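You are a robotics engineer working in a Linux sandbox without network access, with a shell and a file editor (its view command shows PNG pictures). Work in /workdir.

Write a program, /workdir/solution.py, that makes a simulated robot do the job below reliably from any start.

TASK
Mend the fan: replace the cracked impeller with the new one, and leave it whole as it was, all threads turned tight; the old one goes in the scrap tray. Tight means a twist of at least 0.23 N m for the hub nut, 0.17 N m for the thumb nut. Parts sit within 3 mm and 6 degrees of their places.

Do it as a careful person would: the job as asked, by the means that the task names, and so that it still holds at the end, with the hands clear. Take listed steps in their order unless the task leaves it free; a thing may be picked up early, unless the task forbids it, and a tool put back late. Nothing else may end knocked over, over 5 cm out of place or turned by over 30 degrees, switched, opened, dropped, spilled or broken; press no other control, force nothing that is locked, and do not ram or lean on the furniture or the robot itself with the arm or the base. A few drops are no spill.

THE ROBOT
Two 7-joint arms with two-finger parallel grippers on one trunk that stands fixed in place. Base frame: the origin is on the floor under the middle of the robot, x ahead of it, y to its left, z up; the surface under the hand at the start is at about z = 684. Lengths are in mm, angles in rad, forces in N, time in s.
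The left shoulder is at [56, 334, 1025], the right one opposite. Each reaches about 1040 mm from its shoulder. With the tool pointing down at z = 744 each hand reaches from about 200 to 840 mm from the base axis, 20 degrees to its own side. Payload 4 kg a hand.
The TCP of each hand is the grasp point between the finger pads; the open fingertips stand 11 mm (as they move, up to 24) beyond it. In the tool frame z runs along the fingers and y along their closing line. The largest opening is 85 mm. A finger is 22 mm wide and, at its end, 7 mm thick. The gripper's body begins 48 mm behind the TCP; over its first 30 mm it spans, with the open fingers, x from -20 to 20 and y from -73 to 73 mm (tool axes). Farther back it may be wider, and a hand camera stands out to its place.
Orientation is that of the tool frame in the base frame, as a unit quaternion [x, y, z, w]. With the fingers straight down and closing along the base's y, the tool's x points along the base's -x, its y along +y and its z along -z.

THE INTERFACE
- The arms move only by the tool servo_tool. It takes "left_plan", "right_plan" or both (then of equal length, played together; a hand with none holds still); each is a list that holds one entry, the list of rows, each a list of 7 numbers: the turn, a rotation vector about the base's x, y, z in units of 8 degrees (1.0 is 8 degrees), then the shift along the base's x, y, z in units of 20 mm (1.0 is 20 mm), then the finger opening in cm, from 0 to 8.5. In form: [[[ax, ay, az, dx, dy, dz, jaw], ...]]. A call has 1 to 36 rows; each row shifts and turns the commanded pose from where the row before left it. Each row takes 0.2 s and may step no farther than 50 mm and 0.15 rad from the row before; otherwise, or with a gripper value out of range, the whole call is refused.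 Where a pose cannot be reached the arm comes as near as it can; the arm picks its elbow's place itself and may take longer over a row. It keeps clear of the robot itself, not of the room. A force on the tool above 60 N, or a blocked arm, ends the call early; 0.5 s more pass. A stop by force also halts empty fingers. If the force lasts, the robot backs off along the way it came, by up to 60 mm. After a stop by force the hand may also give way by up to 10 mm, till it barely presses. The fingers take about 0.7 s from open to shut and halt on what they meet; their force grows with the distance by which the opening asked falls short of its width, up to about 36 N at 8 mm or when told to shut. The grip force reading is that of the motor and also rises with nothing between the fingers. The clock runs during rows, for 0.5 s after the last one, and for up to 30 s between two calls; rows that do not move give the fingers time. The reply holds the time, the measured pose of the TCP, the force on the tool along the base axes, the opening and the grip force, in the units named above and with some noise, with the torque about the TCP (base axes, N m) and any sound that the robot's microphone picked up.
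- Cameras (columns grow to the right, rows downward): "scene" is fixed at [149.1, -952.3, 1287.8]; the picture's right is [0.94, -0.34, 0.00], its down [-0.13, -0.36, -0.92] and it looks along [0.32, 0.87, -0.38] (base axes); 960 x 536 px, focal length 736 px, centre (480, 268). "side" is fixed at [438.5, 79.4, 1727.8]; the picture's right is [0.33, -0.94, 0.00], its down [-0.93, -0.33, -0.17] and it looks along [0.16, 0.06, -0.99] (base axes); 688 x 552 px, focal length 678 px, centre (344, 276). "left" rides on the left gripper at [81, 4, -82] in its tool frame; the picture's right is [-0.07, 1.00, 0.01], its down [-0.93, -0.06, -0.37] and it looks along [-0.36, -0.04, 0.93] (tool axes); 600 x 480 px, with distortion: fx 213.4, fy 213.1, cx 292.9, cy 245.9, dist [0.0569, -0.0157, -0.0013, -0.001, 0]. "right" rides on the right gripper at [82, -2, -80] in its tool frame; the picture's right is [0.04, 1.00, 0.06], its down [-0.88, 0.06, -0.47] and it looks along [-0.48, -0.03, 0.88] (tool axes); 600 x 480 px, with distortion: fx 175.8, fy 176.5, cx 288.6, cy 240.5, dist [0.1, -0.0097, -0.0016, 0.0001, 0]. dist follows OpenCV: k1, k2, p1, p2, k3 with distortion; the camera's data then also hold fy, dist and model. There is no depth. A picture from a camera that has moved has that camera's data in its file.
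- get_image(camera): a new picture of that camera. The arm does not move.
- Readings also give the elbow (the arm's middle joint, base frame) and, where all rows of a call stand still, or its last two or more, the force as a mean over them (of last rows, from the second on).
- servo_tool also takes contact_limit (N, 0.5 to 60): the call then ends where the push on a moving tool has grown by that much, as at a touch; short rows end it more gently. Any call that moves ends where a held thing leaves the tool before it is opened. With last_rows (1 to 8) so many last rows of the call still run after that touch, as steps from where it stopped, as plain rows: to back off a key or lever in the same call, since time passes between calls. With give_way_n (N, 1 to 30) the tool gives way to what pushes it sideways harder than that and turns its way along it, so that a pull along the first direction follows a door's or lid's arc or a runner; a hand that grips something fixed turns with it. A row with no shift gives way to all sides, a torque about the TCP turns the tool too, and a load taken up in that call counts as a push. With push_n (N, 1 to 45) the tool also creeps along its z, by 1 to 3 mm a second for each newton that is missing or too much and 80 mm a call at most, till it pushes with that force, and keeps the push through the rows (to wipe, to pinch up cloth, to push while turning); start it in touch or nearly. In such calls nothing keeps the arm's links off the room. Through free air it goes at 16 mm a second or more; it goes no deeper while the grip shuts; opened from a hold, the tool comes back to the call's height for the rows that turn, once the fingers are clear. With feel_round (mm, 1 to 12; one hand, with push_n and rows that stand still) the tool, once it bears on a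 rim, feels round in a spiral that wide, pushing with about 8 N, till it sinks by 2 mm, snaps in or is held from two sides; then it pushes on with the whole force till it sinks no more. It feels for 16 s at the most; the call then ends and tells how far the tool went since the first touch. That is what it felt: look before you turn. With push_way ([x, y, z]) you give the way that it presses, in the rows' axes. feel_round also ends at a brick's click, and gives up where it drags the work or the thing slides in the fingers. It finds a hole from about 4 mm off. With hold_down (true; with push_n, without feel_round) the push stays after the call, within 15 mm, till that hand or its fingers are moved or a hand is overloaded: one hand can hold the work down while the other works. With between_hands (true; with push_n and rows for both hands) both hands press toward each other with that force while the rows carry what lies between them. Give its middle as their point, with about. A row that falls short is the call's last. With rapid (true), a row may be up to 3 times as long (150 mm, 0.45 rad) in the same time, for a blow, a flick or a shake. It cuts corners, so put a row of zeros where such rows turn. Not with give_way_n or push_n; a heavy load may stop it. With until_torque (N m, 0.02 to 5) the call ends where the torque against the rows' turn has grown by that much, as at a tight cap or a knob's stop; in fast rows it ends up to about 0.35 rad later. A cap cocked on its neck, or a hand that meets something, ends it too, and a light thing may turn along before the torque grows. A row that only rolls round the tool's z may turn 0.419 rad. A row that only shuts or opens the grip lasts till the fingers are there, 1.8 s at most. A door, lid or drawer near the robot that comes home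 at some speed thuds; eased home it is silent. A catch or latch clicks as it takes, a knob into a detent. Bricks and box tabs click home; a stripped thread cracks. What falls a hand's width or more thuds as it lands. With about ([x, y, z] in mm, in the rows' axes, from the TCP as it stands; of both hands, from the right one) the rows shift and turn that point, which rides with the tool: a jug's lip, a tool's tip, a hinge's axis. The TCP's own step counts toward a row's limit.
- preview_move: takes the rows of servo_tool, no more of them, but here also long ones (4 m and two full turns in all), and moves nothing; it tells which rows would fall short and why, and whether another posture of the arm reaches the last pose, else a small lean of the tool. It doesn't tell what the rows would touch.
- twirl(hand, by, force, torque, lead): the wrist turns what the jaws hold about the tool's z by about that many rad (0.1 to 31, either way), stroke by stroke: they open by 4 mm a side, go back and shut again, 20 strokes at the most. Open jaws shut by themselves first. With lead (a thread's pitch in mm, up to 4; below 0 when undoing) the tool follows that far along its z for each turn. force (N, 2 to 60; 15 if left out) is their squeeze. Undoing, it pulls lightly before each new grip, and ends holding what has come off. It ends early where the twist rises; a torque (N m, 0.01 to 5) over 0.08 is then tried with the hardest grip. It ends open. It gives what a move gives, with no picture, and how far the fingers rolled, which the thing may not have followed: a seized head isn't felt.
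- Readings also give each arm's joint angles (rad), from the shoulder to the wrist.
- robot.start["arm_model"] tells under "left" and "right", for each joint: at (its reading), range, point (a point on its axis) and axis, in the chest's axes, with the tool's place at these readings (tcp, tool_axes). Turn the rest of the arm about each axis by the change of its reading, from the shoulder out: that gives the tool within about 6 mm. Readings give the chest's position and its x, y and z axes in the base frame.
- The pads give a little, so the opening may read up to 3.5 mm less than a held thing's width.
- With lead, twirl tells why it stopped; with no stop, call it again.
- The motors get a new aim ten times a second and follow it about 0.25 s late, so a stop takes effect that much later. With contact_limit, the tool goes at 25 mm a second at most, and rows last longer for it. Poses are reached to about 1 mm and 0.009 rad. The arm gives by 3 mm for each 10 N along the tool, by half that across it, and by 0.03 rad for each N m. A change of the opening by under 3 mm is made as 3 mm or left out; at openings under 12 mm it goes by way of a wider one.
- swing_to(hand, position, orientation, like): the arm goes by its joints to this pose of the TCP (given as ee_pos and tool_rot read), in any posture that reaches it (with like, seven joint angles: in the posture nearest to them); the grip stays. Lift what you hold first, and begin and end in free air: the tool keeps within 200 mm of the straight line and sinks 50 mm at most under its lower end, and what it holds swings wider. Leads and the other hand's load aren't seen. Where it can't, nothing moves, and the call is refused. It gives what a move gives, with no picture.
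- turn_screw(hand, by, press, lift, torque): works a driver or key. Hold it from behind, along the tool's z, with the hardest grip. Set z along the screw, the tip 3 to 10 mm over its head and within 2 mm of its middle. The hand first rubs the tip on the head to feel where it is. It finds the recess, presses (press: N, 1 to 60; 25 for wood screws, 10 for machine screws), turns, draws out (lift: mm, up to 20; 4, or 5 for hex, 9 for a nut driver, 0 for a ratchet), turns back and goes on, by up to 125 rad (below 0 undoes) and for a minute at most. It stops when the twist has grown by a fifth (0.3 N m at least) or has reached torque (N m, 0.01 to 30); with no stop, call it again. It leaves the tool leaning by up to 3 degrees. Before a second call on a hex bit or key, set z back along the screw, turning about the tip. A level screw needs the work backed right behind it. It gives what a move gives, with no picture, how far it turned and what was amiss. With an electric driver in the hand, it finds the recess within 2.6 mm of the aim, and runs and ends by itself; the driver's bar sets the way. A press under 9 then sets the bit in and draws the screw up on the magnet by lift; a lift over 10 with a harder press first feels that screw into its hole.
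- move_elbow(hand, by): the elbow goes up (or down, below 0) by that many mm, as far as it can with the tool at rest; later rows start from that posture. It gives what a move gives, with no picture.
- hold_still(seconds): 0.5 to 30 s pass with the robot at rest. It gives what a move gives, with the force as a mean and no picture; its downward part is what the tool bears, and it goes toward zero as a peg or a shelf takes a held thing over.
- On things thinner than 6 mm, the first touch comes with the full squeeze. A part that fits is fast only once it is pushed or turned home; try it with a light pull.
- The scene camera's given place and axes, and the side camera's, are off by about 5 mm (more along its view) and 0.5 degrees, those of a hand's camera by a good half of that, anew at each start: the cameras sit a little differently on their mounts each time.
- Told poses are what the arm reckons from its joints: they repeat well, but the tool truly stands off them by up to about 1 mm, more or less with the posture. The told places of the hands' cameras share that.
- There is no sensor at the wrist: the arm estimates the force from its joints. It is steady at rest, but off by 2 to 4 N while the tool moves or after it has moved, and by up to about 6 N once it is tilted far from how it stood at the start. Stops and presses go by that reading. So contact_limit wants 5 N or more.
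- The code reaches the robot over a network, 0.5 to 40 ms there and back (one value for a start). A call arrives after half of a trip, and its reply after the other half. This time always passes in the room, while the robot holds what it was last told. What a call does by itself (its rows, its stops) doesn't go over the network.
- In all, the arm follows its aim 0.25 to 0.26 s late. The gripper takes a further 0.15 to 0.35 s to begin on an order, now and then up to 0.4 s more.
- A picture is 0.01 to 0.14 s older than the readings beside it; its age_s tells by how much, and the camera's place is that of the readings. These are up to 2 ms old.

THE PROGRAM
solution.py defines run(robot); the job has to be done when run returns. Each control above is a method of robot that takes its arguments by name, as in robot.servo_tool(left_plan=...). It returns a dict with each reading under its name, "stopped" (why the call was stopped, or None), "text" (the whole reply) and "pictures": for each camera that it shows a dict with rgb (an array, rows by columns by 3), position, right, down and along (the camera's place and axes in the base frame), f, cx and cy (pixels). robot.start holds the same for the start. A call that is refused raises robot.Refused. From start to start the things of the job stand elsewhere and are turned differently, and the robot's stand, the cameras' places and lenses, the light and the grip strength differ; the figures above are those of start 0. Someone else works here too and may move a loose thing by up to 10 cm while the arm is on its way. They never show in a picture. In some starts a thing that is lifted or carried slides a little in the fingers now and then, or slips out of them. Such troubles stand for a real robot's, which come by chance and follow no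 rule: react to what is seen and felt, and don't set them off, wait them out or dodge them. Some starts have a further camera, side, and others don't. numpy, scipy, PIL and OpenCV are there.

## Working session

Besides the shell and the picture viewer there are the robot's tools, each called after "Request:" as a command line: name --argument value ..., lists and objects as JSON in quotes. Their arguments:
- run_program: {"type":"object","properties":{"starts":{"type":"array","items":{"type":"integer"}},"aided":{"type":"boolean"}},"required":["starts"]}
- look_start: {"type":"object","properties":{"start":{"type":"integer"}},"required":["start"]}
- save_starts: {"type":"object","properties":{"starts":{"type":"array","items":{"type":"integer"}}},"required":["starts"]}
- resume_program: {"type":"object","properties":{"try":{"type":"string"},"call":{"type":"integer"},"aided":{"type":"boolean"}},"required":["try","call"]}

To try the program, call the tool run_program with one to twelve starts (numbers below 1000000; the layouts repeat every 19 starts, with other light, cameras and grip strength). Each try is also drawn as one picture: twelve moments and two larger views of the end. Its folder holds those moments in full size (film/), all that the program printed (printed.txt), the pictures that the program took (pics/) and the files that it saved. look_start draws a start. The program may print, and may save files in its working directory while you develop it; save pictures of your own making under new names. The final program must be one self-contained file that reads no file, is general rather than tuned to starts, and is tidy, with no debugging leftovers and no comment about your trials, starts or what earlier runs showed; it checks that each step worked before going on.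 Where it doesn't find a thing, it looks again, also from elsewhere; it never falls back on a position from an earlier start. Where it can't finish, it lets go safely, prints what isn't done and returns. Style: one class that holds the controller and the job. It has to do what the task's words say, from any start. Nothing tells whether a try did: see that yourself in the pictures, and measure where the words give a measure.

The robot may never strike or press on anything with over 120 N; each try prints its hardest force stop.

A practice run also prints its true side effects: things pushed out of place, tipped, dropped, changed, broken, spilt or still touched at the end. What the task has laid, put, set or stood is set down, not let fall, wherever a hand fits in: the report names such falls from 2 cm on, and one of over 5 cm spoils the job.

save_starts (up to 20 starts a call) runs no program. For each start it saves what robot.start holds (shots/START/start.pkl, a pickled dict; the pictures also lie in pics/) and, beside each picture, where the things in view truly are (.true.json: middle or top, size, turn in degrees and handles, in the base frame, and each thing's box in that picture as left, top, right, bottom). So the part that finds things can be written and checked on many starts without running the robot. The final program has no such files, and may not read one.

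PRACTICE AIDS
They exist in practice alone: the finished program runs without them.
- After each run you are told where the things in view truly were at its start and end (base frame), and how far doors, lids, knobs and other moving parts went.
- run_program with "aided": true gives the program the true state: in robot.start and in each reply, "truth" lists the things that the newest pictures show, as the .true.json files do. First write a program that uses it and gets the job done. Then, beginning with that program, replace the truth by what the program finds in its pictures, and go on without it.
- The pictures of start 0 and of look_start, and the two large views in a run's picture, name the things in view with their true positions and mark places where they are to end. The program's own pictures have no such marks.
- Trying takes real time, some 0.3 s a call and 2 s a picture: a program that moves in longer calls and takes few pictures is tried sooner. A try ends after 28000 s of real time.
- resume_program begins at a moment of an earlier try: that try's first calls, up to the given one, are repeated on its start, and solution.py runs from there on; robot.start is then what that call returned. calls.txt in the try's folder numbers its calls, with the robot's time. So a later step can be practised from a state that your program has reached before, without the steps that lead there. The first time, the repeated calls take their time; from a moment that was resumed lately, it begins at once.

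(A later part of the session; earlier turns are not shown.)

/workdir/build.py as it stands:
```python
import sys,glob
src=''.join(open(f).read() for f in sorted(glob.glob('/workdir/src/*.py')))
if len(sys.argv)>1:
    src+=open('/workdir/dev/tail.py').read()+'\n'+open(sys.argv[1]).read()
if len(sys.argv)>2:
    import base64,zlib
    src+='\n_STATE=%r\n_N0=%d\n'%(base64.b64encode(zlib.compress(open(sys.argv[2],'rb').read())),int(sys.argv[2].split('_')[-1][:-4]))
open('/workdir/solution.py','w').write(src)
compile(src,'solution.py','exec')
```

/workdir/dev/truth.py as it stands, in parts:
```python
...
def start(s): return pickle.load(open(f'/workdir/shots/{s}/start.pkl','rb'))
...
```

Request:
run_program --starts '[160,161,162,163,164,165,166,167,168,169,170,171]'

```text
start 160: the program ran to its end; ended at 1262 s after 652 calls; force stops 0; side effects: none; picture: runs/042_start160/film.png
truly, at the start (base frame, mm): new impeller middle [632.0, -314.0, 728.0], turned -3.0 degrees; finger guard middle [571.0, -91.0, 803.0], turned -92.0 degrees; thumb nut middle [573.0, -23.0, 795.0], turned -92.0 degrees; thumb nut middle [569.0, -159.0, 795.0], turned -92.0 degrees; front disc middle [571.0, -91.0, 810.0], turned -92.0 degrees; cracked impeller middle [572.0, -91.0, 773.0], turned -92.0 degrees; scrap tray top [530.0, 151.0, 718.0], turned 23.0 degrees; scrap tray middle [530.0, 151.0, 730.0], turned 23.0 degrees
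truly, at the end (base frame, mm): new impeller middle [571.0, -90.0, 773.0], turned 12.0 degrees; finger guard middle [570.0, -91.0, 803.0], turned -92.0 degrees; thumb nut middle [573.0, -23.0, 795.0], turned 93.0 degrees; thumb nut middle [569.0, -159.0, 795.0], turned 93.0 degrees; front disc middle [571.0, -91.0, 810.0], turned -91.0 degrees; cracked impeller middle [532.0, 154.0, 732.0], turned -72.0 degrees; scrap tray top [530.0, 151.0, 718.0], turned 23.0 degrees
The fan is mended.

start 161: the program ran to its end; ended at 1538 s after 812 calls; force stops 0; side effects: none; picture: runs/042_start161/film.png
truly, at the start (base frame, mm): new impeller middle [565.0, -402.0, 799.0], turned 141.0 degrees; finger guard middle [671.0, -136.0, 881.0], turned -95.0 degrees; hub nut middle [671.0, -136.0, 871.0], turned -95.0 degrees; thumb nut middle [678.0, -65.0, 871.0], turned -95.0 degrees; thumb nut middle [665.0, -207.0, 871.0], turned -95.0 degrees; front disc middle [671.0, -136.0, 888.0], turned -95.0 degrees; cracked impeller middle [672.0, -136.0, 848.0], turned -95.0 degrees; scrap tray top [671.0, 78.0, 789.0], turned -117.0 degrees
truly, at the end (base frame, mm): new impeller middle [671.0, -137.0, 848.0], turned 165.0 degrees; finger guard middle [672.0, -135.0, 881.0], turned -95.0 degrees; hub nut middle [671.0, -136.0, 871.0], turned -146.0 degrees; thumb nut middle [678.0, -65.0, 871.0], turned -149.0 degrees; thumb nut middle [665.0, -207.0, 871.0], turned -146.0 degrees; front disc middle [671.0, -136.0, 888.0], turned -95.0 degrees; cracked impeller middle [671.0, 79.0, 803.0], turned -134.0 degrees; scrap tray top [672.0, 78.0, 789.0], turned -117.0 degrees
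Trouble when trying to take the hub nut off: the right arm was stopped: stopped in row 1 (right hand): the held thing left the tool; the commanded pose is now the measured one
The fan is mended.

start 162: the program ran to its end; ended at 1368 s after 763 calls; force stops 0; side effects: none; picture: runs/042_start162/film.png
truly, at the start (base frame, mm): new impeller middle [526.0, -432.0, 665.0], turned -93.0 degrees; finger guard middle [520.0, -95.0, 726.0], turned -92.0 degrees; thumb nut middle [523.0, -33.0, 719.0], turned -92.0 degrees; thumb nut middle [518.0, -158.0, 719.0], turned -92.0 degrees; front disc middle [520.0, -95.0, 732.0], turned -92.0 degrees; scrap tray top [399.0, 276.0, 657.0], turned -12.0 degrees; scrap tray middle [399.0, 276.0, 666.0], turned -12.0 degrees; leaflet middle [795.0, -96.0, 769.0], turned -106.0 degrees
truly, at the end (base frame, mm): new impeller middle [521.0, -94.0, 702.0], turned -41.0 degrees; finger guard middle [521.0, -95.0, 726.0], turned -93.0 degrees; hub nut middle [520.0, -95.0, 719.0], turned 115.0 degrees; thumb nut middle [523.0, -33.0, 719.0], turned 55.0 degrees; thumb nut middle [518.0, -158.0, 719.0], turned 23.0 degrees; front disc middle [520.0, -95.0, 732.0], turned -92.0 degrees; cracked impeller middle [396.0, 278.0, 668.0], turned 9.0 degrees; scrap tray top [399.0, 276.0, 657.0], turned -12.0 degrees; scrap tray middle [399.0, 276.0, 666.0], turned -12.0 degrees
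Trouble when trying to fit the new impeller: the right arm was stopped: stopped in row 6 (right hand): the held thing left the tool; the commanded pose is now the measured one
The fan is mended.

start 163: the program ran to its end; ended at 898 s after 501 calls; force stops 0; side effects: none; picture: runs/042_start163/film.png
truly, at the start (base frame, mm): new impeller middle [456.0, -267.0, 818.0], turned -45.0 degrees; finger guard middle [572.0, 52.0, 896.0], turned -93.0 degrees; hub nut middle [572.0, 52.0, 887.0], turned -93.0 degrees; thumb nut middle [576.0, 120.0, 887.0], turned -93.0 degrees; thumb nut middle [567.0, -17.0, 887.0], turned -93.0 degrees; front disc middle [572.0, 52.0, 903.0], turned -93.0 degrees; cracked impeller middle [573.0, 52.0, 865.0], turned -93.0 degrees; scrap tray top [664.0, 237.0, 808.0], turned -16.0 degrees
truly, at the end (base frame, mm): new impeller middle [572.0, 52.0, 865.0], turned -94.0 degrees; finger guard middle [326.0, 245.0, 825.0], turned -66.0 degrees; hub nut middle [572.0, 52.0, 887.0], turned 139.0 degrees; thumb nut middle [528.0, 240.0, 812.0], turned 180.0 degrees; thumb nut middle [420.0, 144.0, 812.0], turned 132.0 degrees; front disc middle [405.0, -116.0, 849.0], turned -117.0 degrees; cracked impeller middle [664.0, 236.0, 822.0], turned -74.0 degrees; scrap tray top [664.0, 237.0, 808.0], turned -16.0 degrees
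Trouble when trying to fit the guard: a pose is out of the left arm's reach
Trouble when trying to fit the guard: a pose is out of the left arm's reach
Trouble when trying to fit the guard: a pose is out of the left arm's reach
Trouble when trying to fit the guard: a pose is out of the left arm's reach
Trouble when trying to fit the guard: the fingers missed the guard
Not done: fit the guard; fit the thumb nut; fit the thumb nut; fit the front disc

start 164: the program ran to its end; ended at 1210 s after 662 calls; force stops 0; side effects: none; picture: runs/042_start164/film.png
truly, at the start (base frame, mm): new impeller middle [426.0, -5.0, 757.0], turned -105.0 degrees; finger guard middle [563.0, -96.0, 827.0], turned -91.0 degrees; hub nut middle [563.0, -96.0, 819.0], turned -91.0 degrees; thumb nut middle [564.0, -34.0, 819.0], turned -91.0 degrees; thumb nut middle [562.0, -158.0, 819.0], turned -91.0 degrees; front disc middle [563.0, -96.0, 833.0], turned -91.0 degrees; cracked impeller middle [564.0, -96.0, 799.0], turned -91.0 degrees; scrap tray top [588.0, -281.0, 748.0], turned -126.0 degrees; leaflet middle [880.0, 10.0, 869.0], turned -91.0 degrees; scrap tray middle [588.0, -281.0, 759.0], turned -126.0 degrees
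truly, at the end (base frame, mm): new impeller middle [564.0, -97.0, 799.0], turned -143.0 degrees; finger guard middle [564.0, -95.0, 827.0], turned -91.0 degrees; hub nut middle [563.0, -96.0, 819.0], turned 25.0 degrees; thumb nut middle [564.0, -34.0, 819.0], turned 5.0 degrees; thumb nut middle [562.0, -158.0, 819.0], turned 14.0 degrees; front disc middle [563.0, -96.0, 833.0], turned -91.0 degrees; cracked impeller middle [589.0, -280.0, 761.0], turned -113.0 degrees; scrap tray top [588.0, -281.0, 748.0], turned -126.0 degrees; scrap tray middle [588.0, -281.0, 759.0], turned -126.0 degrees
Trouble when trying to fit the new impeller: the fingers missed the new impeller
The fan is mended.

start 165: the program ran to its end; ended at 1253 s after 673 calls; force stops 0; side effects: none; picture: runs/042_start165/film.png
truly, at the start (base frame, mm): new impeller middle [523.0, -357.0, 631.0], turned -128.0 degrees; finger guard middle [601.0, -1.0, 694.0], turned -91.0 degrees; hub nut middle [601.0, -1.0, 686.0], turned -91.0 degrees; thumb nut middle [603.0, 64.0, 687.0], turned -91.0 degrees; thumb nut middle [600.0, -67.0, 687.0], turned -91.0 degrees; front disc middle [601.0, -1.0, 699.0], turned -91.0 degrees; cracked impeller middle [602.0, -1.0, 669.0], turned -91.0 degrees; scrap tray top [541.0, 364.0, 623.0], turned -52.0 degrees; scrap tray middle [541.0, 364.0, 632.0], turned -52.0 degrees
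truly, at the end (base frame, mm): new impeller middle [601.0, -1.0, 669.0], turned 63.0 degrees; finger guard middle [601.0, 0.0, 694.0], turned -91.0 degrees; hub nut middle [601.0, -1.0, 686.0], turned -117.0 degrees; thumb nut middle [600.0, -67.0, 687.0], turned -76.0 degrees; front disc middle [601.0, -1.0, 699.0], turned -91.0 degrees; cracked impeller middle [543.0, 363.0, 634.0], turned -56.0 degrees; scrap tray top [541.0, 364.0, 623.0], turned -52.0 degrees; scrap tray middle [541.0, 364.0, 632.0], turned -52.0 degrees
The fan is mended.

start 166: the program ran to its end; ended at 1475 s after 793 calls; force stops 0; side effects: none; picture: runs/042_start166/film.png
truly, at the start (base frame, mm): new impeller middle [568.0, 248.0, 815.0], turned -24.0 degrees; finger guard middle [543.0, 88.0, 889.0], turned -84.0 degrees; hub nut middle [543.0, 88.0, 881.0], turned -84.0 degrees; thumb nut middle [536.0, 157.0, 881.0], turned -84.0 degrees; thumb nut middle [551.0, 19.0, 881.0], turned -84.0 degrees; front disc middle [543.0, 88.0, 896.0], turned -84.0 degrees; cracked impeller middle [544.0, 88.0, 859.0], turned -84.0 degrees; scrap tray top [678.0, -232.0, 806.0], turned -70.0 degrees
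truly, at the end (base frame, mm): new impeller middle [544.0, 87.0, 859.0], turned -134.0 degrees; finger guard middle [543.0, 88.0, 889.0], turned -84.0 degrees; hub nut middle [543.0, 88.0, 881.0], turned 168.0 degrees; thumb nut middle [536.0, 157.0, 881.0], turned 161.0 degrees; thumb nut middle [551.0, 19.0, 881.0], turned -37.0 degrees; front disc middle [543.0, 88.0, 896.0], turned -84.0 degrees; cracked impeller middle [678.0, -228.0, 819.0], turned 177.0 degrees; scrap tray top [679.0, -232.0, 806.0], turned -70.0 degrees
Trouble when trying to take the thumb nut off: the left arm was stopped: stopped in row 7 (left hand): the held thing left the tool; the commanded pose is now the measured one
Trouble when trying to fit the front disc: the front disc did not go onto its seat
The fan is mended.

start 167: the program ran to its end; ended at 1179 s after 660 calls; force stops 0; side effects: none; picture: runs/042_start167/film.png
truly, at the start (base frame, mm): new impeller middle [627.0, -148.0, 666.0], turned 52.0 degrees; finger guard middle [589.0, 109.0, 733.0], turned -86.0 degrees; hub nut middle [589.0, 109.0, 725.0], turned -86.0 degrees; thumb nut middle [585.0, 175.0, 725.0], turned -86.0 degrees; thumb nut middle [594.0, 43.0, 725.0], turned -86.0 degrees; front disc middle [589.0, 109.0, 739.0], turned -86.0 degrees; cracked impeller middle [590.0, 109.0, 706.0], turned -86.0 degrees; scrap tray top [603.0, 328.0, 658.0], turned -114.0 degrees; scrap tray middle [603.0, 328.0, 667.0], turned -114.0 degrees
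truly, at the end (base frame, mm): new impeller middle [589.0, 108.0, 706.0], turned 170.0 degrees; finger guard middle [589.0, 108.0, 733.0], turned -86.0 degrees; hub nut middle [589.0, 109.0, 725.0], turned 161.0 degrees; thumb nut middle [585.0, 175.0, 725.0], turned 141.0 degrees; thumb nut middle [594.0, 43.0, 725.0], turned 153.0 degrees; front disc middle [589.0, 109.0, 739.0], turned -86.0 degrees; cracked impeller middle [602.0, 329.0, 669.0], turned -62.0 degrees; scrap tray top [603.0, 328.0, 658.0], turned -114.0 degrees; scrap tray middle [603.0, 328.0, 667.0], turned -114.0 degrees
The fan is mended.

start 168: the program ran to its end; ended at 1272 s after 680 calls; force stops 0; side effects: none; picture: runs/042_start168/film.png
truly, at the start (base frame, mm): new impeller middle [577.0, 214.0, 702.0], turned 94.0 degrees; finger guard middle [614.0, 36.0, 766.0], turned -91.0 degrees; thumb nut middle [615.0, 99.0, 759.0], turned -91.0 degrees; thumb nut middle [614.0, -27.0, 759.0], turned -91.0 degrees; front disc middle [614.0, 36.0, 772.0], turned -91.0 degrees; cracked impeller middle [615.0, 36.0, 740.0], turned -91.0 degrees; scrap tray top [455.0, -137.0, 694.0], turned -73.0 degrees; scrap tray middle [455.0, -137.0, 703.0], turned -73.0 degrees; leaflet middle [836.0, -82.0, 803.0], turned -90.0 degrees
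truly, at the end (base frame, mm): new impeller middle [614.0, 36.0, 740.0], turned 64.0 degrees; finger guard middle [615.0, 37.0, 766.0], turned -91.0 degrees; thumb nut middle [614.0, -27.0, 759.0], turned -38.0 degrees; front disc middle [614.0, 36.0, 772.0], turned -91.0 degrees; cracked impeller middle [454.0, -136.0, 705.0], turned -113.0 degrees; scrap tray top [455.0, -137.0, 694.0], turned -73.0 degrees
The fan is mended.

start 169: the program ran to its end; ended at 1345 s after 706 calls; force stops 0; side effects: none; picture: runs/042_start169/film.png
truly, at the start (base frame, mm): new impeller middle [526.0, 390.0, 752.0], turned -120.0 degrees; finger guard middle [570.0, 93.0, 820.0], turned -84.0 degrees; hub nut middle [570.0, 93.0, 812.0], turned -84.0 degrees; thumb nut middle [563.0, 160.0, 812.0], turned -84.0 degrees; thumb nut middle [577.0, 26.0, 812.0], turned -84.0 degrees; front disc middle [570.0, 93.0, 826.0], turned -84.0 degrees; cracked impeller middle [571.0, 93.0, 793.0], turned -84.0 degrees; scrap tray top [600.0, -147.0, 744.0], turned -127.0 degrees; scrap tray middle [600.0, -147.0, 754.0], turned -127.0 degrees
truly, at the end (base frame, mm): new impeller middle [571.0, 92.0, 793.0], turned -135.0 degrees; finger guard middle [571.0, 94.0, 820.0], turned -84.0 degrees; hub nut middle [570.0, 93.0, 812.0], turned 165.0 degrees; thumb nut middle [563.0, 160.0, 812.0], turned -164.0 degrees; thumb nut middle [577.0, 26.0, 812.0], turned 160.0 degrees; front disc middle [570.0, 93.0, 826.0], turned -84.0 degrees; cracked impeller middle [602.0, -151.0, 755.0], turned -46.0 degrees; scrap tray top [600.0, -147.0, 744.0], turned -127.0 degrees
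The fan is mended.

start 170: the program ran to its end; ended at 1105 s after 624 calls; force stops 0; side effects: none; picture: runs/042_start170/film.png
truly, at the start (base frame, mm): new impeller middle [505.0, 27.0, 668.0], turned -177.0 degrees; finger guard middle [459.0, -130.0, 733.0], turned -97.0 degrees; hub nut middle [459.0, -130.0, 725.0], turned -97.0 degrees; thumb nut middle [467.0, -64.0, 726.0], turned -97.0 degrees; thumb nut middle [451.0, -197.0, 726.0], turned -97.0 degrees; front disc middle [459.0, -130.0, 739.0], turned -97.0 degrees; cracked impeller middle [460.0, -130.0, 707.0], turned -97.0 degrees; scrap tray top [345.0, -426.0, 661.0], turned -40.0 degrees; scrap tray middle [345.0, -426.0, 670.0], turned -40.0 degrees; leaflet middle [777.0, -67.0, 774.0], turned -85.0 degrees
truly, at the end (base frame, mm): new impeller middle [459.0, -131.0, 707.0], turned 160.0 degrees; finger guard middle [459.0, -130.0, 733.0], turned -97.0 degrees; hub nut middle [459.0, -130.0, 725.0], turned -65.0 degrees; thumb nut middle [467.0, -64.0, 726.0], turned 121.0 degrees; thumb nut middle [451.0, -197.0, 726.0], turned 126.0 degrees; front disc middle [459.0, -130.0, 739.0], turned -97.0 degrees; cracked impeller middle [345.0, -428.0, 672.0], turned -142.0 degrees; scrap tray top [345.0, -426.0, 661.0], turned -40.0 degrees; scrap tray middle [345.0, -426.0, 670.0], turned -40.0 degrees
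The fan is mended.

start 171: the program ran to its end; ended at 1399 s after 734 calls; force stops 0; side effects: none; picture: runs/042_start171/film.png
truly, at the start (base frame, mm): new impeller middle [509.0, 305.0, 695.0], turned 135.0 degrees; finger guard middle [647.0, 120.0, 760.0], turned -87.0 degrees; thumb nut middle [643.0, 183.0, 753.0], turned -87.0 degrees; thumb nut middle [650.0, 56.0, 753.0], turned -87.0 degrees; front disc middle [647.0, 120.0, 766.0], turned -87.0 degrees; cracked impeller middle [648.0, 120.0, 734.0], turned -87.0 degrees; scrap tray top [656.0, -84.0, 687.0], turned -53.0 degrees; scrap tray middle [656.0, -84.0, 697.0], turned -53.0 degrees
truly, at the end (base frame, mm): new impeller middle [646.0, 120.0, 734.0], turned 67.0 degrees; finger guard middle [647.0, 121.0, 760.0], turned -87.0 degrees; hub nut middle [647.0, 120.0, 752.0], turned -148.0 degrees; thumb nut middle [643.0, 183.0, 753.0], turned -110.0 degrees; thumb nut middle [650.0, 56.0, 753.0], turned -157.0 degrees; front disc middle [647.0, 120.0, 766.0], turned -87.0 degrees; cracked impeller middle [655.0, -82.0, 699.0], turned 175.0 degrees; scrap tray top [656.0, -84.0, 687.0], turned -53.0 degrees
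The fan is mended.
```

```bash
cd /workdir && ls runs/042_start163 && cat runs/042_start163/printed.txt && tail -n 75 runs/042_start163/calls.txt | cut -c1-330
```

```text
calls.txt
film
film.png
pics
printed.txt
solution.py
Trouble when trying to fit the guard: a pose is out of the left arm's reach
Trouble when trying to fit the guard: a pose is out of the left arm's reach
Trouble when trying to fit the guard: a pose is out of the left arm's reach
Trouble when trying to fit the guard: a pose is out of the left arm's reach
Trouble when trying to fit the guard: the fingers missed the guard
Not done: fit the guard; fit the thumb nut; fit the thumb nut; fit the front disc
427 796.4 s servo_tool
428 799.5 s servo_tool
429 800.3 s servo_tool
430 802.6 s servo_tool
431 803.7 s servo_tool
432 805.4 s servo_tool
433 806.4 s servo_tool
434 807.1 s servo_tool
435 808.4 s servo_tool
436 810.1 s servo_tool
437 810.1 s get_image
438 811.2 s servo_tool
439 812.1 s servo_tool
440 812.1 s get_image
441 813.3 s servo_tool
442 814.3 s servo_tool
443 815.0 s servo_tool
444 817.3 s servo_tool
445 818.6 s servo_tool
446 820.1 s servo_tool
447 820.9 s servo_tool
448 824.0 s servo_tool
449 825.0 s servo_tool
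450 825.7 s servo_tool
451 828.8 s servo_tool
452 830.3 s servo_tool
453 832.6 s servo_tool
454 833.6 s servo_tool
455 835.3 s servo_tool
456 836.2 s servo_tool
457 837.0 s servo_tool
458 838.3 s servo_tool
459 840.0 s servo_tool
460 840.0 s get_image
461 841.9 s servo_tool
462 842.8 s servo_tool
463 842.8 s get_image
464 844.5 s servo_tool
465 845.4 s servo_tool
466 846.1 s servo_tool
467 847.1 s servo_tool
468 848.0 s servo_tool
469 850.3 s servo_tool
470 851.8 s servo_tool
471 853.1 s servo_tool
472 854.2 s servo_tool
473 857.4 s servo_tool
474 858.5 s servo_tool
475 859.4 s servo_tool
476 862.3 s servo_tool
477 863.2 s servo_tool
478 865.6 s servo_tool
479 866.7 s servo_tool
480 868.4 s servo_tool
481 869.3 s servo_tool
482 870.0 s servo_tool
483 871.4 s servo_tool
484 872.9 s servo_tool
485 872.9 s get_image
486 874.0 s servo_tool
487 874.9 s servo_tool
488 874.9 s get_image
489 876.6 s servo_tool
490 877.6 s servo_tool
491 878.3 s servo_tool
492 879.2 s servo_tool
493 881.5 s servo_tool
494 882.8 s servo_tool
495 883.5 s servo_tool
496 884.7 s servo_tool
497 886.0 s servo_tool
498 886.9 s servo_tool
499 888.2 s servo_tool
500 895.4 s swing_to
501 898.0 s servo_tool
```

View /workdir/runs/042_start163/film.png

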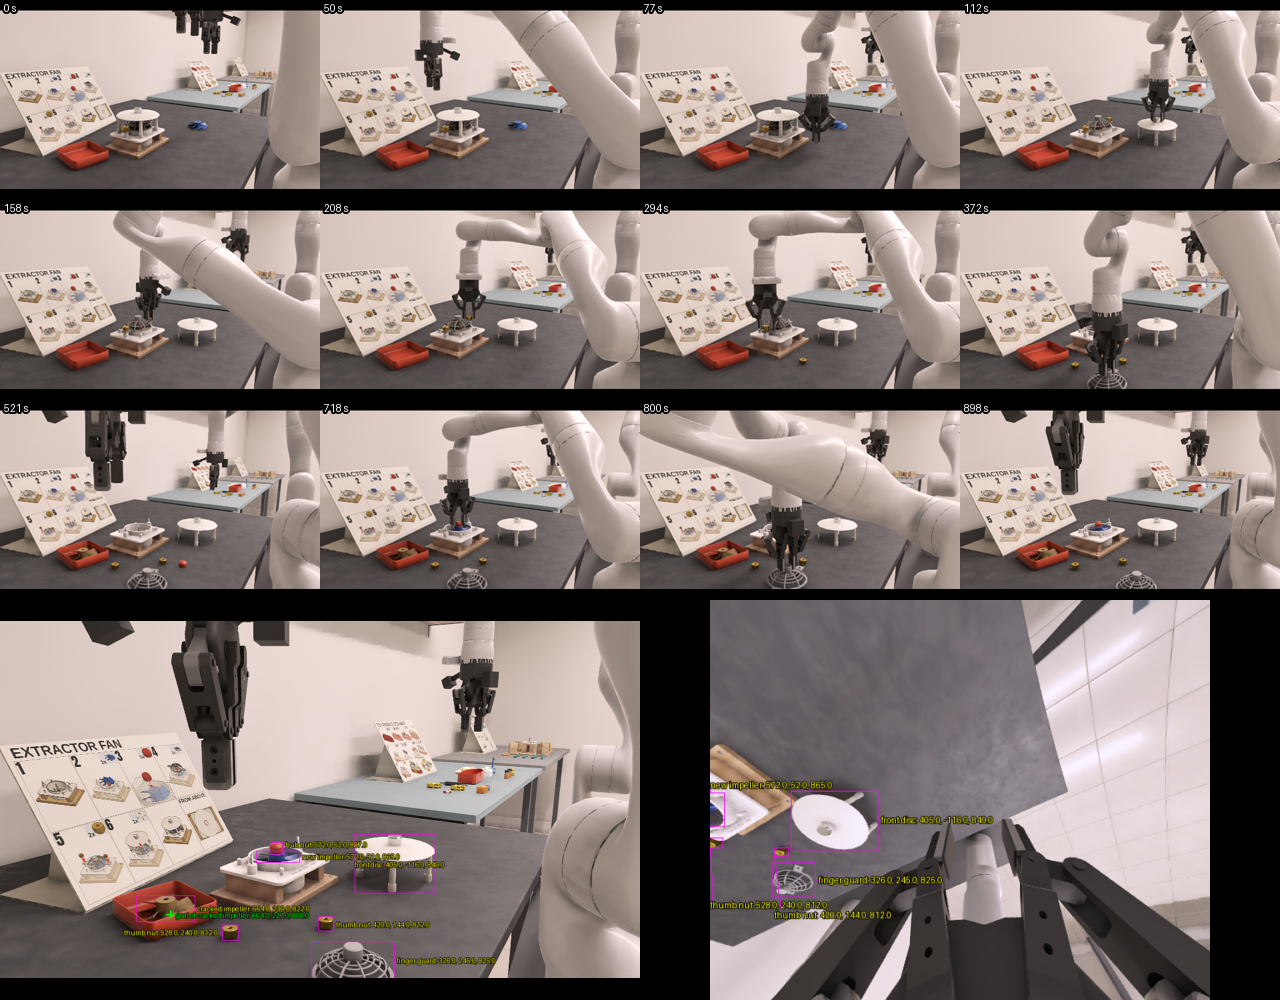

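```bash
cd /workdir && cp solution.py /tmp/solution_042.py && python3 build.py dev/x_all.py && cat dev/tail.py dev/x_all.py dev/lg.py
```

```text
# ======== development only ========
import pickle as _pk, re as _re, time as _time, traceback as _tb, base64 as _b64, zlib as _zl
np.set_printoptions(suppress=True, precision=1, linewidth=220)
_LOG = open("log.txt", "w")
def _log(*a):
    print(*a, file=_LOG, flush=True)
class _Robot:
    def __init__(s, r, n0=0):
        s.r = r; s.start = r.start; s.Refused = r.Refused; s.n = n0; s.job = None; s.truth = []
    def __getattr__(s, name):
        def call(**k):
            try:
                o = getattr(s.r, name)(**k)
            finally:
                s.n += 1
            J = s.job; h = J.arm.name
            if name == "get_image":
                s.truth = [t for t in o.get("truth") or [] if "centre" in t]
                return o
            extra = [l for l in o["text"].split("\n") if not l.startswith(("left_", "right_", "chest", "time_s", "left joints allow", "right joints allow", "stops so far"))]
            extra = _re.sub(r"stopped in row \d+ \(\w+ hand\): the force on the tool changed[^|]*", "TOUCH", "|".join(extra))
            R = Rotation.from_quat(o[h + "_tool_rot"]).as_matrix()
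            opt = {a: b for a, b in k.items() if not a.endswith("_plan") and a not in ("hand", "like", "orientation")}
            _log("      #%d %.0fs" % (s.n, o["time_s"]), h[0], name[:5], np.array(o[h + "_ee_pos"]), "yaw %.1f" % np.degrees(np.arctan2(-R[0, 1], R[1, 1])), "F", np.array(o[h + "_ft_force"]), "Mz", o[h + "_moment"][2], "w", o[h + "_width"], o[h + "_gripper_force"], "j7", o[h + "_joint angles"][6], "j5", o[h + "_joint angles"][4], opt or "", extra)
            if "heard" in o["text"]: _log("  HEARD", {a: b for a, b in o.items() if not a.startswith(("left", "right", "chest", "text", "truth", "pictures"))}, o["text"].partition("heard:")[2][:80].split("\n")[0])
            now = {}
            for t in o.get("truth") or []:
                if "centre" in t: now.setdefault(t["name"], []).append(t)
            if J.held is not None:
                ts = [t for n in now for t in now[n] if J.held.name in n]
                if ts and J.arm.pitch == 0:
                    old = J.reply; J.reply = o; f = J.foot(); J.reply = old
                    t = min(ts, key=lambda t: apart(t["centre"], f))
                    _log("          HELD", J.held.name, [*t["centre"][:2], t["foot_top_z"][0]] - f, "tilt", t["tilt"], "yaw", t["yaw"])
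            return o
        return call
def _short(v):
    if isinstance(v, Record): return getattr(v, "name", "view")
    if isinstance(v, (list, tuple)): return "[" + ",".join(_short(x) for x in v) + "]"
    if isinstance(v, (float, np.floating)): return "%.3f" % v
    return str(v)
def _wrap(name):
    f = getattr(FanRepair, name)
    def g(s, *a, **k):
        _log(">", name, _short(a), k or "", "#%d" % s.robot.n)
        if name in _SAVE:
            _pk.dump({x: y for x, y in s.__dict__.items() if x not in ("robot", "reply", "places")}, open("state_%03d.pkl" % s.robot.n, "wb"))
        try:
            r = f(s, *a, **k)
        except Exception as e:
            _log("!!", name, repr(e)); raise
        if r is not None: _log("<", name, _short(r))
        for p in a:
            if isinstance(p, Record) and hasattr(p, "where") and name in _CMP and p.pos is not None:
                ts = [t for t in s.robot.truth if p.name in t["name"]]
                if ts:
                    t = min(ts, key=lambda t: apart(t["centre"], p.pos))
                    _log("  CMP", p.name, p.pos, "err", p.pos - [*t["centre"][:2], t["foot_top_z"][0]], "yaw %.1f" % np.degrees(p.yaw), t["yaw"], "tilt", t["tilt"])
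        return r
    setattr(FanRepair, name, g)
_SAVE = ("stand_up", "take_off", "put_on", "screw_on", "scrap", "measure_studs", "press_home")
_CMP = ("pinpoint", "check_ears")
for _n in "find_fan feel_height take_stock free_spot locate take_off put_on pull_loose pinpoint pick set_down insert unscrew start_thread screw_on measure_studs recover scrap press_home checked_spot jiggle wring stand_up tip_over drag_out is_upright trim_camera look_round check_ears".split():
    if hasattr(FanRepair, _n): _wrap(_n)
_VIEWS = open("views.pkl", "wb")
_look = FanRepair.look
def _look2(s):
    v = _look(s)
    d = dict(hand=v.arm.name, png=cv2.imencode(".png", np.ascontiguousarray(v.lens["rgb"]))[1].tobytes(), lens={a: b for a, b in v.lens.items() if a != "rgb"}, jaw=v.jaw, tcp=v.tcp, tool=v.tool, trim=v.arm.trim.copy(), truth=s.robot.truth, table=s.table, wide=s.wide, tall=s.tall, held=s.held and s.held.name)
    _pk.dump((s.robot.n, d), _VIEWS); _VIEWS.flush()
    _log("      #%d PIC" % s.robot.n)
    return v
FanRepair.look = _look2
_peak = peak; _last = [None]
def peak(places, score):
    _last[0] = _peak(places, score); return _last[0]
_spot = FanRepair.spot
def _spot2(s, views, part, *a, **k):
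    _last[0] = None
    r = _spot(s, views, part, *a, **k)
    if _last[0]: _log("  vote", part.colour, _last[0][0], "%.2f" % _last[0][1])
    return r
FanRepair.spot = _spot2
def _dev(robot, body, n0=0, state=None):
    r = _Robot(robot, n0); J = FanRepair(r); r.job = J
    if state:
        J.__dict__.update(_pk.loads(_zl.decompress(_b64.b64decode(state))))
        J.places = grid([520.0, 0.0, J.table], 600, CELL)[50:-50]
    try:
        body(J)
    except Exception:
        _log(_tb.format_exc()); print(_tb.format_exc()[-600:])
    _log("END table", J.table, "wide", J.wide, "tall", J.tall, "fan", J.fan, "trim", [a.trim.round(2).tolist() for a in J.arms])
def run(robot):
    _dev(robot, lambda J: J.run())
import sys,re
run=sys.argv[1]; R=[tuple(map(int,a.split('-'))) for a in sys.argv[2:]]; n=0
for l in open(f'/workdir/runs/{run}/log.txt'):
    m=re.match(r'\s+#(\d+)',l)
    if m: n=int(m.group(1))
    if any(a<=n<=b for a,b in R) and not l.startswith(('> free_spot','< free_spot','< pinpoint','> locate')):
        l=re.sub(r' +',' ',l.strip()).replace('servo ','').replace("'contact_limit'",'cl').replace('[ ','[').replace(' ]',']').replace('; the commanded pose is now the measured one','')
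        print(l[:260])
```

Request:
run_program --starts '[163]' --aided true

```text
start 163: the program ran to its end; ended at 1274 s after 702 calls; force stops 0; side effects: none; picture: runs/043_start163/film.png
truly, at the start (base frame, mm): new impeller middle [456.0, -267.0, 818.0], turned -45.0 degrees; finger guard middle [572.0, 52.0, 896.0], turned -93.0 degrees; hub nut middle [572.0, 52.0, 887.0], turned -93.0 degrees; thumb nut middle [576.0, 120.0, 887.0], turned -93.0 degrees; thumb nut middle [567.0, -17.0, 887.0], turned -93.0 degrees; front disc middle [572.0, 52.0, 903.0], turned -93.0 degrees; cracked impeller middle [573.0, 52.0, 865.0], turned -93.0 degrees; scrap tray top [664.0, 237.0, 808.0], turned -16.0 degrees
truly, at the end (base frame, mm): new impeller middle [572.0, 52.0, 865.0], turned -42.0 degrees; finger guard middle [572.0, 53.0, 896.0], turned -93.0 degrees; hub nut middle [572.0, 52.0, 887.0], turned 130.0 degrees; thumb nut middle [576.0, 120.0, 887.0], turned 166.0 degrees; thumb nut middle [567.0, -17.0, 887.0], turned 127.0 degrees; front disc middle [572.0, 52.0, 903.0], turned -93.0 degrees; cracked impeller middle [665.0, 236.0, 822.0], turned -74.0 degrees; scrap tray top [664.0, 237.0, 808.0], turned -16.0 degrees
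Trouble when trying to fit the new impeller: the fingers missed the new impeller
Trouble when trying to fit the guard: the guard did not go onto its seat
The fan is mended.
```

```bash
cd /workdir && cat > solution.py <<'EOF'
def run(robot):
    print(robot.start.get("text"))
EOF
grep -n "put_on \[guard" runs/043_start163/log.txt; grep -n "!!" runs/043_start163/log.txt
```

```text
768:> put_on [guard]  #420
871:> put_on [guard]  #465
536:!! pick RuntimeError('the fingers missed the new impeller')
537:!! put_on RuntimeError('the fingers missed the new impeller')
849:!! insert RuntimeError('the guard did not go onto its seat')
850:!! put_on RuntimeError('the guard did not go onto its seat')
```

Request:
resume_program --try "042_start163" --call 448 --aided true

```text
start 163: the program ran to its end; ended at 824 s after 0 calls; force stops 0; side effects: fan guard is still touched; picture: runs/044_start163/film.png
truly, at the start (base frame, mm): new impeller middle [456.0, -267.0, 818.0], turned -45.0 degrees; finger guard middle [572.0, 52.0, 896.0], turned -93.0 degrees; hub nut middle [572.0, 52.0, 887.0], turned -93.0 degrees; thumb nut middle [576.0, 120.0, 887.0], turned -93.0 degrees; thumb nut middle [567.0, -17.0, 887.0], turned -93.0 degrees; front disc middle [572.0, 52.0, 903.0], turned -93.0 degrees; cracked impeller middle [573.0, 52.0, 865.0], turned -93.0 degrees; scrap tray top [664.0, 237.0, 808.0], turned -16.0 degrees
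truly, at the end (base frame, mm): new impeller middle [572.0, 52.0, 865.0], turned -94.0 degrees; finger guard middle [563.0, 64.0, 928.0], turned -89.0 degrees; hub nut middle [572.0, 52.0, 887.0], turned 139.0 degrees; thumb nut middle [528.0, 240.0, 812.0], turned 180.0 degrees; thumb nut middle [420.0, 144.0, 812.0], turned 132.0 degrees; front disc middle [405.0, -116.0, 849.0], turned -117.0 degrees; cracked impeller middle [664.0, 236.0, 822.0], turned -74.0 degrees; scrap tray top [664.0, 237.0, 808.0], turned -16.0 degrees; scrap tray middle [664.0, 237.0, 820.0], turned -16.0 degrees; leaflet middle [918.0, 78.0, 940.0], turned -82.0 degrees
time_s: 824.0
left_ee_pos: [561.9, 65.5, 962.8]
left_tool_rot: [0.96, -0.28, 0.002, 0.001]
left_ft_force: [1.7, 1.3, -0.8]
left_moment: [-0.27, 0.28, -0.03]
left_width: 24.3
left_gripper_force: 86.3
left_joint angles: [3.061, -1.112, 1.58, 1.187, 1.14, 1.728, -0.571]
left_elbow: [434.0, 347.9, 1216.9]
left hand out of reach, approached as far as the arm can: row 13 (row 13: joint 1 at its end (1 is at the shoulder); short by 16.0 mm and 0.0 rad)
right_ee_pos: [341.0, -471.0, 1104.4]
right_tool_rot: [0.973, -0.231, 0.001, 0.002]
right_ft_force: [-0.2, -2.0, 0.3]
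right_moment: [0.09, 0.08, -0.06]
right_width: 41.6
right_gripper_force: 0.1
right_joint angles: [-1.726, 0.351, -1.674, 1.644, 0.353, 1.536, -0.431]
right_elbow: [26.0, -465.0, 1422.0]
left joints allow a turn about the tool's z of: [3.665, -2.443]
chest position: [-0.1, -0.0, 1024.7]
chest axes: [[1.0, 0.0, 0.0], [0.0, 1.0, 0.0], [0.0, 0.0, 1.0]]
```

```bash
cd /workdir && python3 dev/lg.py 043_start163 420-456 | cut -c1-200 | head -90; cat dev/ed.py; grep -n "self.held" src/*.py | grep -v "part = self.held" | cut -c1-170
```

```text
#420 790s l [571.3 52.4 931.5] yaw 151.4 F [1.2 1.3 -0.5] Mz -0.14 w 0.0 62.8 j7 0.295 j5 -0.445
< feel_height 895.237
> put_on [guard] #420
> take_off [guard] #420
> pick [guard] #420
> look_round [[399.7 267.3 803.7]] #420
#421 791s l [571.4 52.5 933.5] yaw 151.4 F [1.4 2.6 -0.8] Mz -0.11 w 0.0 63.2 j7 0.293 j5 -0.443
#422 793s l [324.3 286.2 997.7] yaw 169.4 F [2.6 -0.4 0.1] Mz -0.1 w 0.0 62.7 j7 -0.061 j5 0.073
#423 795s l [324.3 286.1 997.8] yaw 169.9 F [0.8 1.1 0.1] Mz -0.12 w 85.1 0.0 j7 -0.07 j5 0.073
#424 PIC
vote white [307.6 -201.1 803.7] 0.00
vote white [348.1 -7.6 803.7] 0.04
vote grey [399.7 267.3 803.7] 0.60
vote brass [419.4 144.3 803.7] 0.98
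vote brass [525.4 239.9 803.7] 0.97
vote red [550.8 123.8 803.7] 0.00
vote red [702.8 167.8 803.7] 0.00
< look_round view
> pinpoint [guard,[399.7 267.3 803.7]] #424
#425 796s l [332.4 284.8 934.7] yaw 169.8 F [1.2 1.9 1.9] Mz -0.16 w 85.1 0.1 j7 0.143 j5 -0.087
#426 797s l [332.3 284.7 934.9] yaw 169.8 F [1.3 1.6 1.6] Mz -0.15 w 85.1 0.0 j7 0.14 j5 -0.084
#427 PIC
vote grey [399.7 267.3 803.7] 0.65
CMP guard [399.4 267.3 803.7] err [-0.6 0.3 -0.3] yaw -75.3 -75.0 tilt 0
#428 799s l [399.7 267.5 883.] yaw 169.8 F [2.2 2. 2.1] Mz 0.01 w 36.5 0.0 j7 0.438 j5 -0.398
#429 800s l [399.6 267.5 873.8] yaw 169.8 F [2. 1.6 0.1] Mz -0.05 w 36.5 0.0 j7 0.457 j5 -0.421 {cl: 20}
#430 801s l [399.6 267.3 874.1] yaw 169.8 F [1.9 1.6 0.] Mz -0.05 w 36.5 0.3 j7 0.457 j5 -0.421
#431 803s l [399.3 267.4 857.9] yaw 169.8 F [0.8 2.5 0.6] Mz 0.0 w 36.5 0.0 j7 0.494 j5 -0.463 {cl: 6.0}
#432 804s l [399.3 267.2 857.9] yaw 169.8 F [0.6 2.6 0.5] Mz 0.01 w 24.9 86.9 j7 0.492 j5 -0.461
#433 806s l [399.6 267.4 869.9] yaw 169.8 F [1.6 1.2 0.8] Mz -0.05 w 24.9 86.7 j7 0.463 j5 -0.428 {cl: 12}
HELD guard [0.3 -0.4 0.3] tilt 0 yaw -75.0
> insert [2.647,874.757] #433
#434 807s l [399.7 267.6 870.1] yaw 151.4 F [1.2 2.8 -0.2] Mz -0.19 w 24.9 87.3 j7 0.639 j5 -0.295
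HELD guard [0.2 -0.6 0.1] tilt 0 yaw -93.0
#435 810s l [570.9 52.2 961.7] yaw 151.6 F [1.2 2.2 -0.9] Mz -0.06 w 24.3 86.8 j7 0.218 j5 -0.342
HELD guard [1. -0.2 0.5] tilt 0 yaw -89.0
#436 810s l [570.6 51.8 961.9] yaw 151.6 F [1.5 0.9 -1.1] Mz -0.01 w 24.3 87.0 j7 0.218 j5 -0.342
HELD guard [0.3 -0.8 0.3] tilt 0 yaw -89.0
#437 812s l [570.7 51.9 951.1] yaw 151.6 F [2.8 0.9 1.4] Mz 0.07 w 24.3 87.1 j7 0.222 j5 -0.344 {cl: 6.0}
HELD guard [0.2 0.1 1.1] tilt 0 yaw -89.0
#438 813s l [570.7 51.8 951.7] yaw 151.6 F [2.8 0.9 1.3] Mz 0.07 w 24.3 87.0 j7 0.222 j5 -0.344
HELD guard [1.2 0.2 0.5] tilt 0 yaw -89.0
#439 814s l [570.7 51.8 951.7] yaw 151.6 F [2.8 0.8 1.3] Mz 0.07 w 24.3 87.0 j7 0.222 j5 -0.344
HELD guard [0.2 0.2 0.5] tilt 0 yaw -89.0
#440 815s l [571.5 51.5 951.8] yaw 151.6 F [3.1 0.7 0.4] Mz 0.09 w 24.3 86.7 j7 0.222 j5 -0.346
HELD guard [0.4 -0.5 0.4] tilt 0 yaw -89.0
#441 816s l [571.4 51.4 952.] yaw 151.6 F [3.1 0.7 0.2] Mz 0.09 w 24.3 86.5 j7 0.222 j5 -0.344
HELD guard [0.5 -0.4 0.2] tilt 0 yaw -89.0
#442 817s l [571.4 51.4 951.9] yaw 151.6 F [3.2 0.7 0.3] Mz 0.09 w 24.3 86.7 j7 0.222 j5 -0.344
HELD guard [0.5 -0.4 0.3] tilt 0 yaw -89.0
#443 818s l [571.4 52. 946.7] yaw 151.6 F [1.4 2.5 1.8] Mz 0.05 w 24.3 86.4 j7 0.223 j5 -0.344 {cl: 6.0} TOUCH
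HELD guard [0.5 0. 0.5] tilt 0 yaw -89.0
#444 820s l [571.5 51.8 946.7] yaw 151.6 F [1.9 1.4 2.2] Mz 0.08 w 24.3 87.1 j7 0.222 j5 -0.344 {cl: 6.0} TOUCH
HELD guard [0.4 -0.8 0.5] tilt 0 yaw -89.0
#445 820s l [571.6 51.8 946.7] yaw 151.6 F [1.9 1.3 1.8] Mz 0.09 w 24.3 87.0 j7 0.223 j5 -0.344
HELD guard [0.3 -0.8 0.5] tilt 0 yaw -89.0
> jiggle [[571.1 51.8 952.2],0] #445
#446 827s l [571.1 51.7 946.7] yaw 151.6 F [1.4 1.1 3.1] Mz -0.11 w 24.3 86.5 j7 0.216 j5 -0.339
HELD guard [0.8 -0.7 0.5] tilt 0 yaw -88.0
#447 828s l [571.6 52. 946.9] yaw 151.8 F [1.5 2.3 1.2] Mz -0.15 w 24.3 87.2 j7 0.215 j5 -0.335 {cl: 6.0} TOUCH
HELD guard [0.3 0. 0.3] tilt 0 yaw -88.0
#448 830s l [571.9 51.7 946.5] yaw 151.6 F [1. 1.9 -1.9] Mz -0.12 w 24.3 86.6 j7 0.218 j5 -0.337 {cl: 6.0} TOUCH
HELD guard [1. -0.7 0.7] tilt 0 yaw -88.0
#449 830s l [572.2 51.7 946.8] yaw 151.6 F [-0.7 1.3 -1.9] Mz -0.11 w 24.3 86.7 j7 0.215 j5 -0.335
HELD guard [0.7 0.3 0.4] tilt 0 yaw -88.0
> jiggle [[571.1 51.8 952.2],1] #449
#450 837s l [571.5 52.5 946.5] yaw 151.8 F [1.3 2.2 6.1] Mz 0.07 w 24.3 86.7 j7 0.211 j5 -0.33
HELD guard [0.4 -0.5 0.7] tilt 0 yaw -88.0
#451 839s l [571.9 52.5 946.7] yaw 151.6 F [0.9 0.5 2.1] Mz -0.03 w 24.3 87.1 j7 0.211 j5 -0.326 {cl: 6.0} TOUCH
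HELD guard [1. -0.5 0.5] tilt 1 yaw -88.0
#452 840s l [572. 52.7 946.8] yaw 151.6 F [1.4 1.7 0.8] Mz 0.0 w 24.3 86.8 j7 0.209 j5 -0.325 {cl: 6.0} TOUCH
HELD guard [0.9 -0.7 0.4] tilt 0 yaw -88.0
#453 841s l [572.2 52.5 946.8] yaw 151.6 F [1.4 1.8 0.8] Mz 0.0 w 24.3 86.8 j7 0.209 j5 -0.325
HELD guard [0.7 -0.5 0.4] tilt 0 yaw -88.0
> jiggle [[571.1 51.8 952.2],2] #453
#454 848s l [570.6 50.9 946.4] yaw 151.4 F [0. 2.4 4.] Mz -0.21 w 24.3 86.1 j7 0.209 j5 -0.321
HELD guard [0.3 0.1 0.8] tilt 1 yaw -89.0
#455 849s l [571.1 50.7 946.6] yaw 151.8 F [1.3 3.5 0.9] Mz -0.12 w 24.3 86.4 j7 0.199 j5 -0.318 {cl: 6.0} TOUCH
HELD guard [0.8 0.3 0.6] tilt 0 yaw -88.0
#456 850s l [571.5 50.7 946.3] yaw 151.8 F [-0.5 0.6 0.7] Mz -0.04 w 24.3 87.2 j7 0.201 j5 -0.318 {cl: 6.0} TOUCH
HELD guard [0.4 -0.7 0.9] tilt 0 yaw -88.0
!! insert RuntimeError('the guard did not go onto its seat')
!! put_on RuntimeError('the guard did not go onto its seat')
> recover [False] #456
def sub(p,a,b):
    import glob
    p=glob.glob('/workdir/src/%s*.py'%p)[0] if len(str(p))==1 else p
    t=open(p).read(); assert t.count(a)==1,(t.count(a),a); open(p,'w').write(t.replace(a,b))

def between(p,a,b,new):
    import glob
    p=glob.glob('/workdir/src/%s*.py'%p)[0]; t=open(p).read(); assert t.count(a)==1,a
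    i=t.index(a); j=t.index(b,i+1); open(p,'w').write(t[:i]+new+t[j:])
src/1_motion.py:76:        self.held = None
src/2_vision.py:15:            load=self.held.radius * self.wide + 4 if self.held else 0.0)
src/3_survey.py:30:        hang = -self.held.offset[2] if self.held else fingertip(10.0)
src/3_survey.py:50:        part, end = self.held, place - self.lever(yaw)
src/3_survey.py:68:        if not self.held:
src/3_survey.py:313:        if part.where == "table" and not self.held and self.leeway(self.arm, guess) < 0:
src/3_survey.py:335:        if not self.held and self.leeway(self.arm, point) < -100:
src/4_job.py:40:        self.held = part
src/4_job.py:48:        return Rotation.from_euler("z", yaw).apply(self.held.offset)
src/4_job.py:99:        self.held = None
src/4_job.py:126:        if not self.held:
src/4_job.py:253:        self.held = None
src/4_job.py:437:        self.held = None
```

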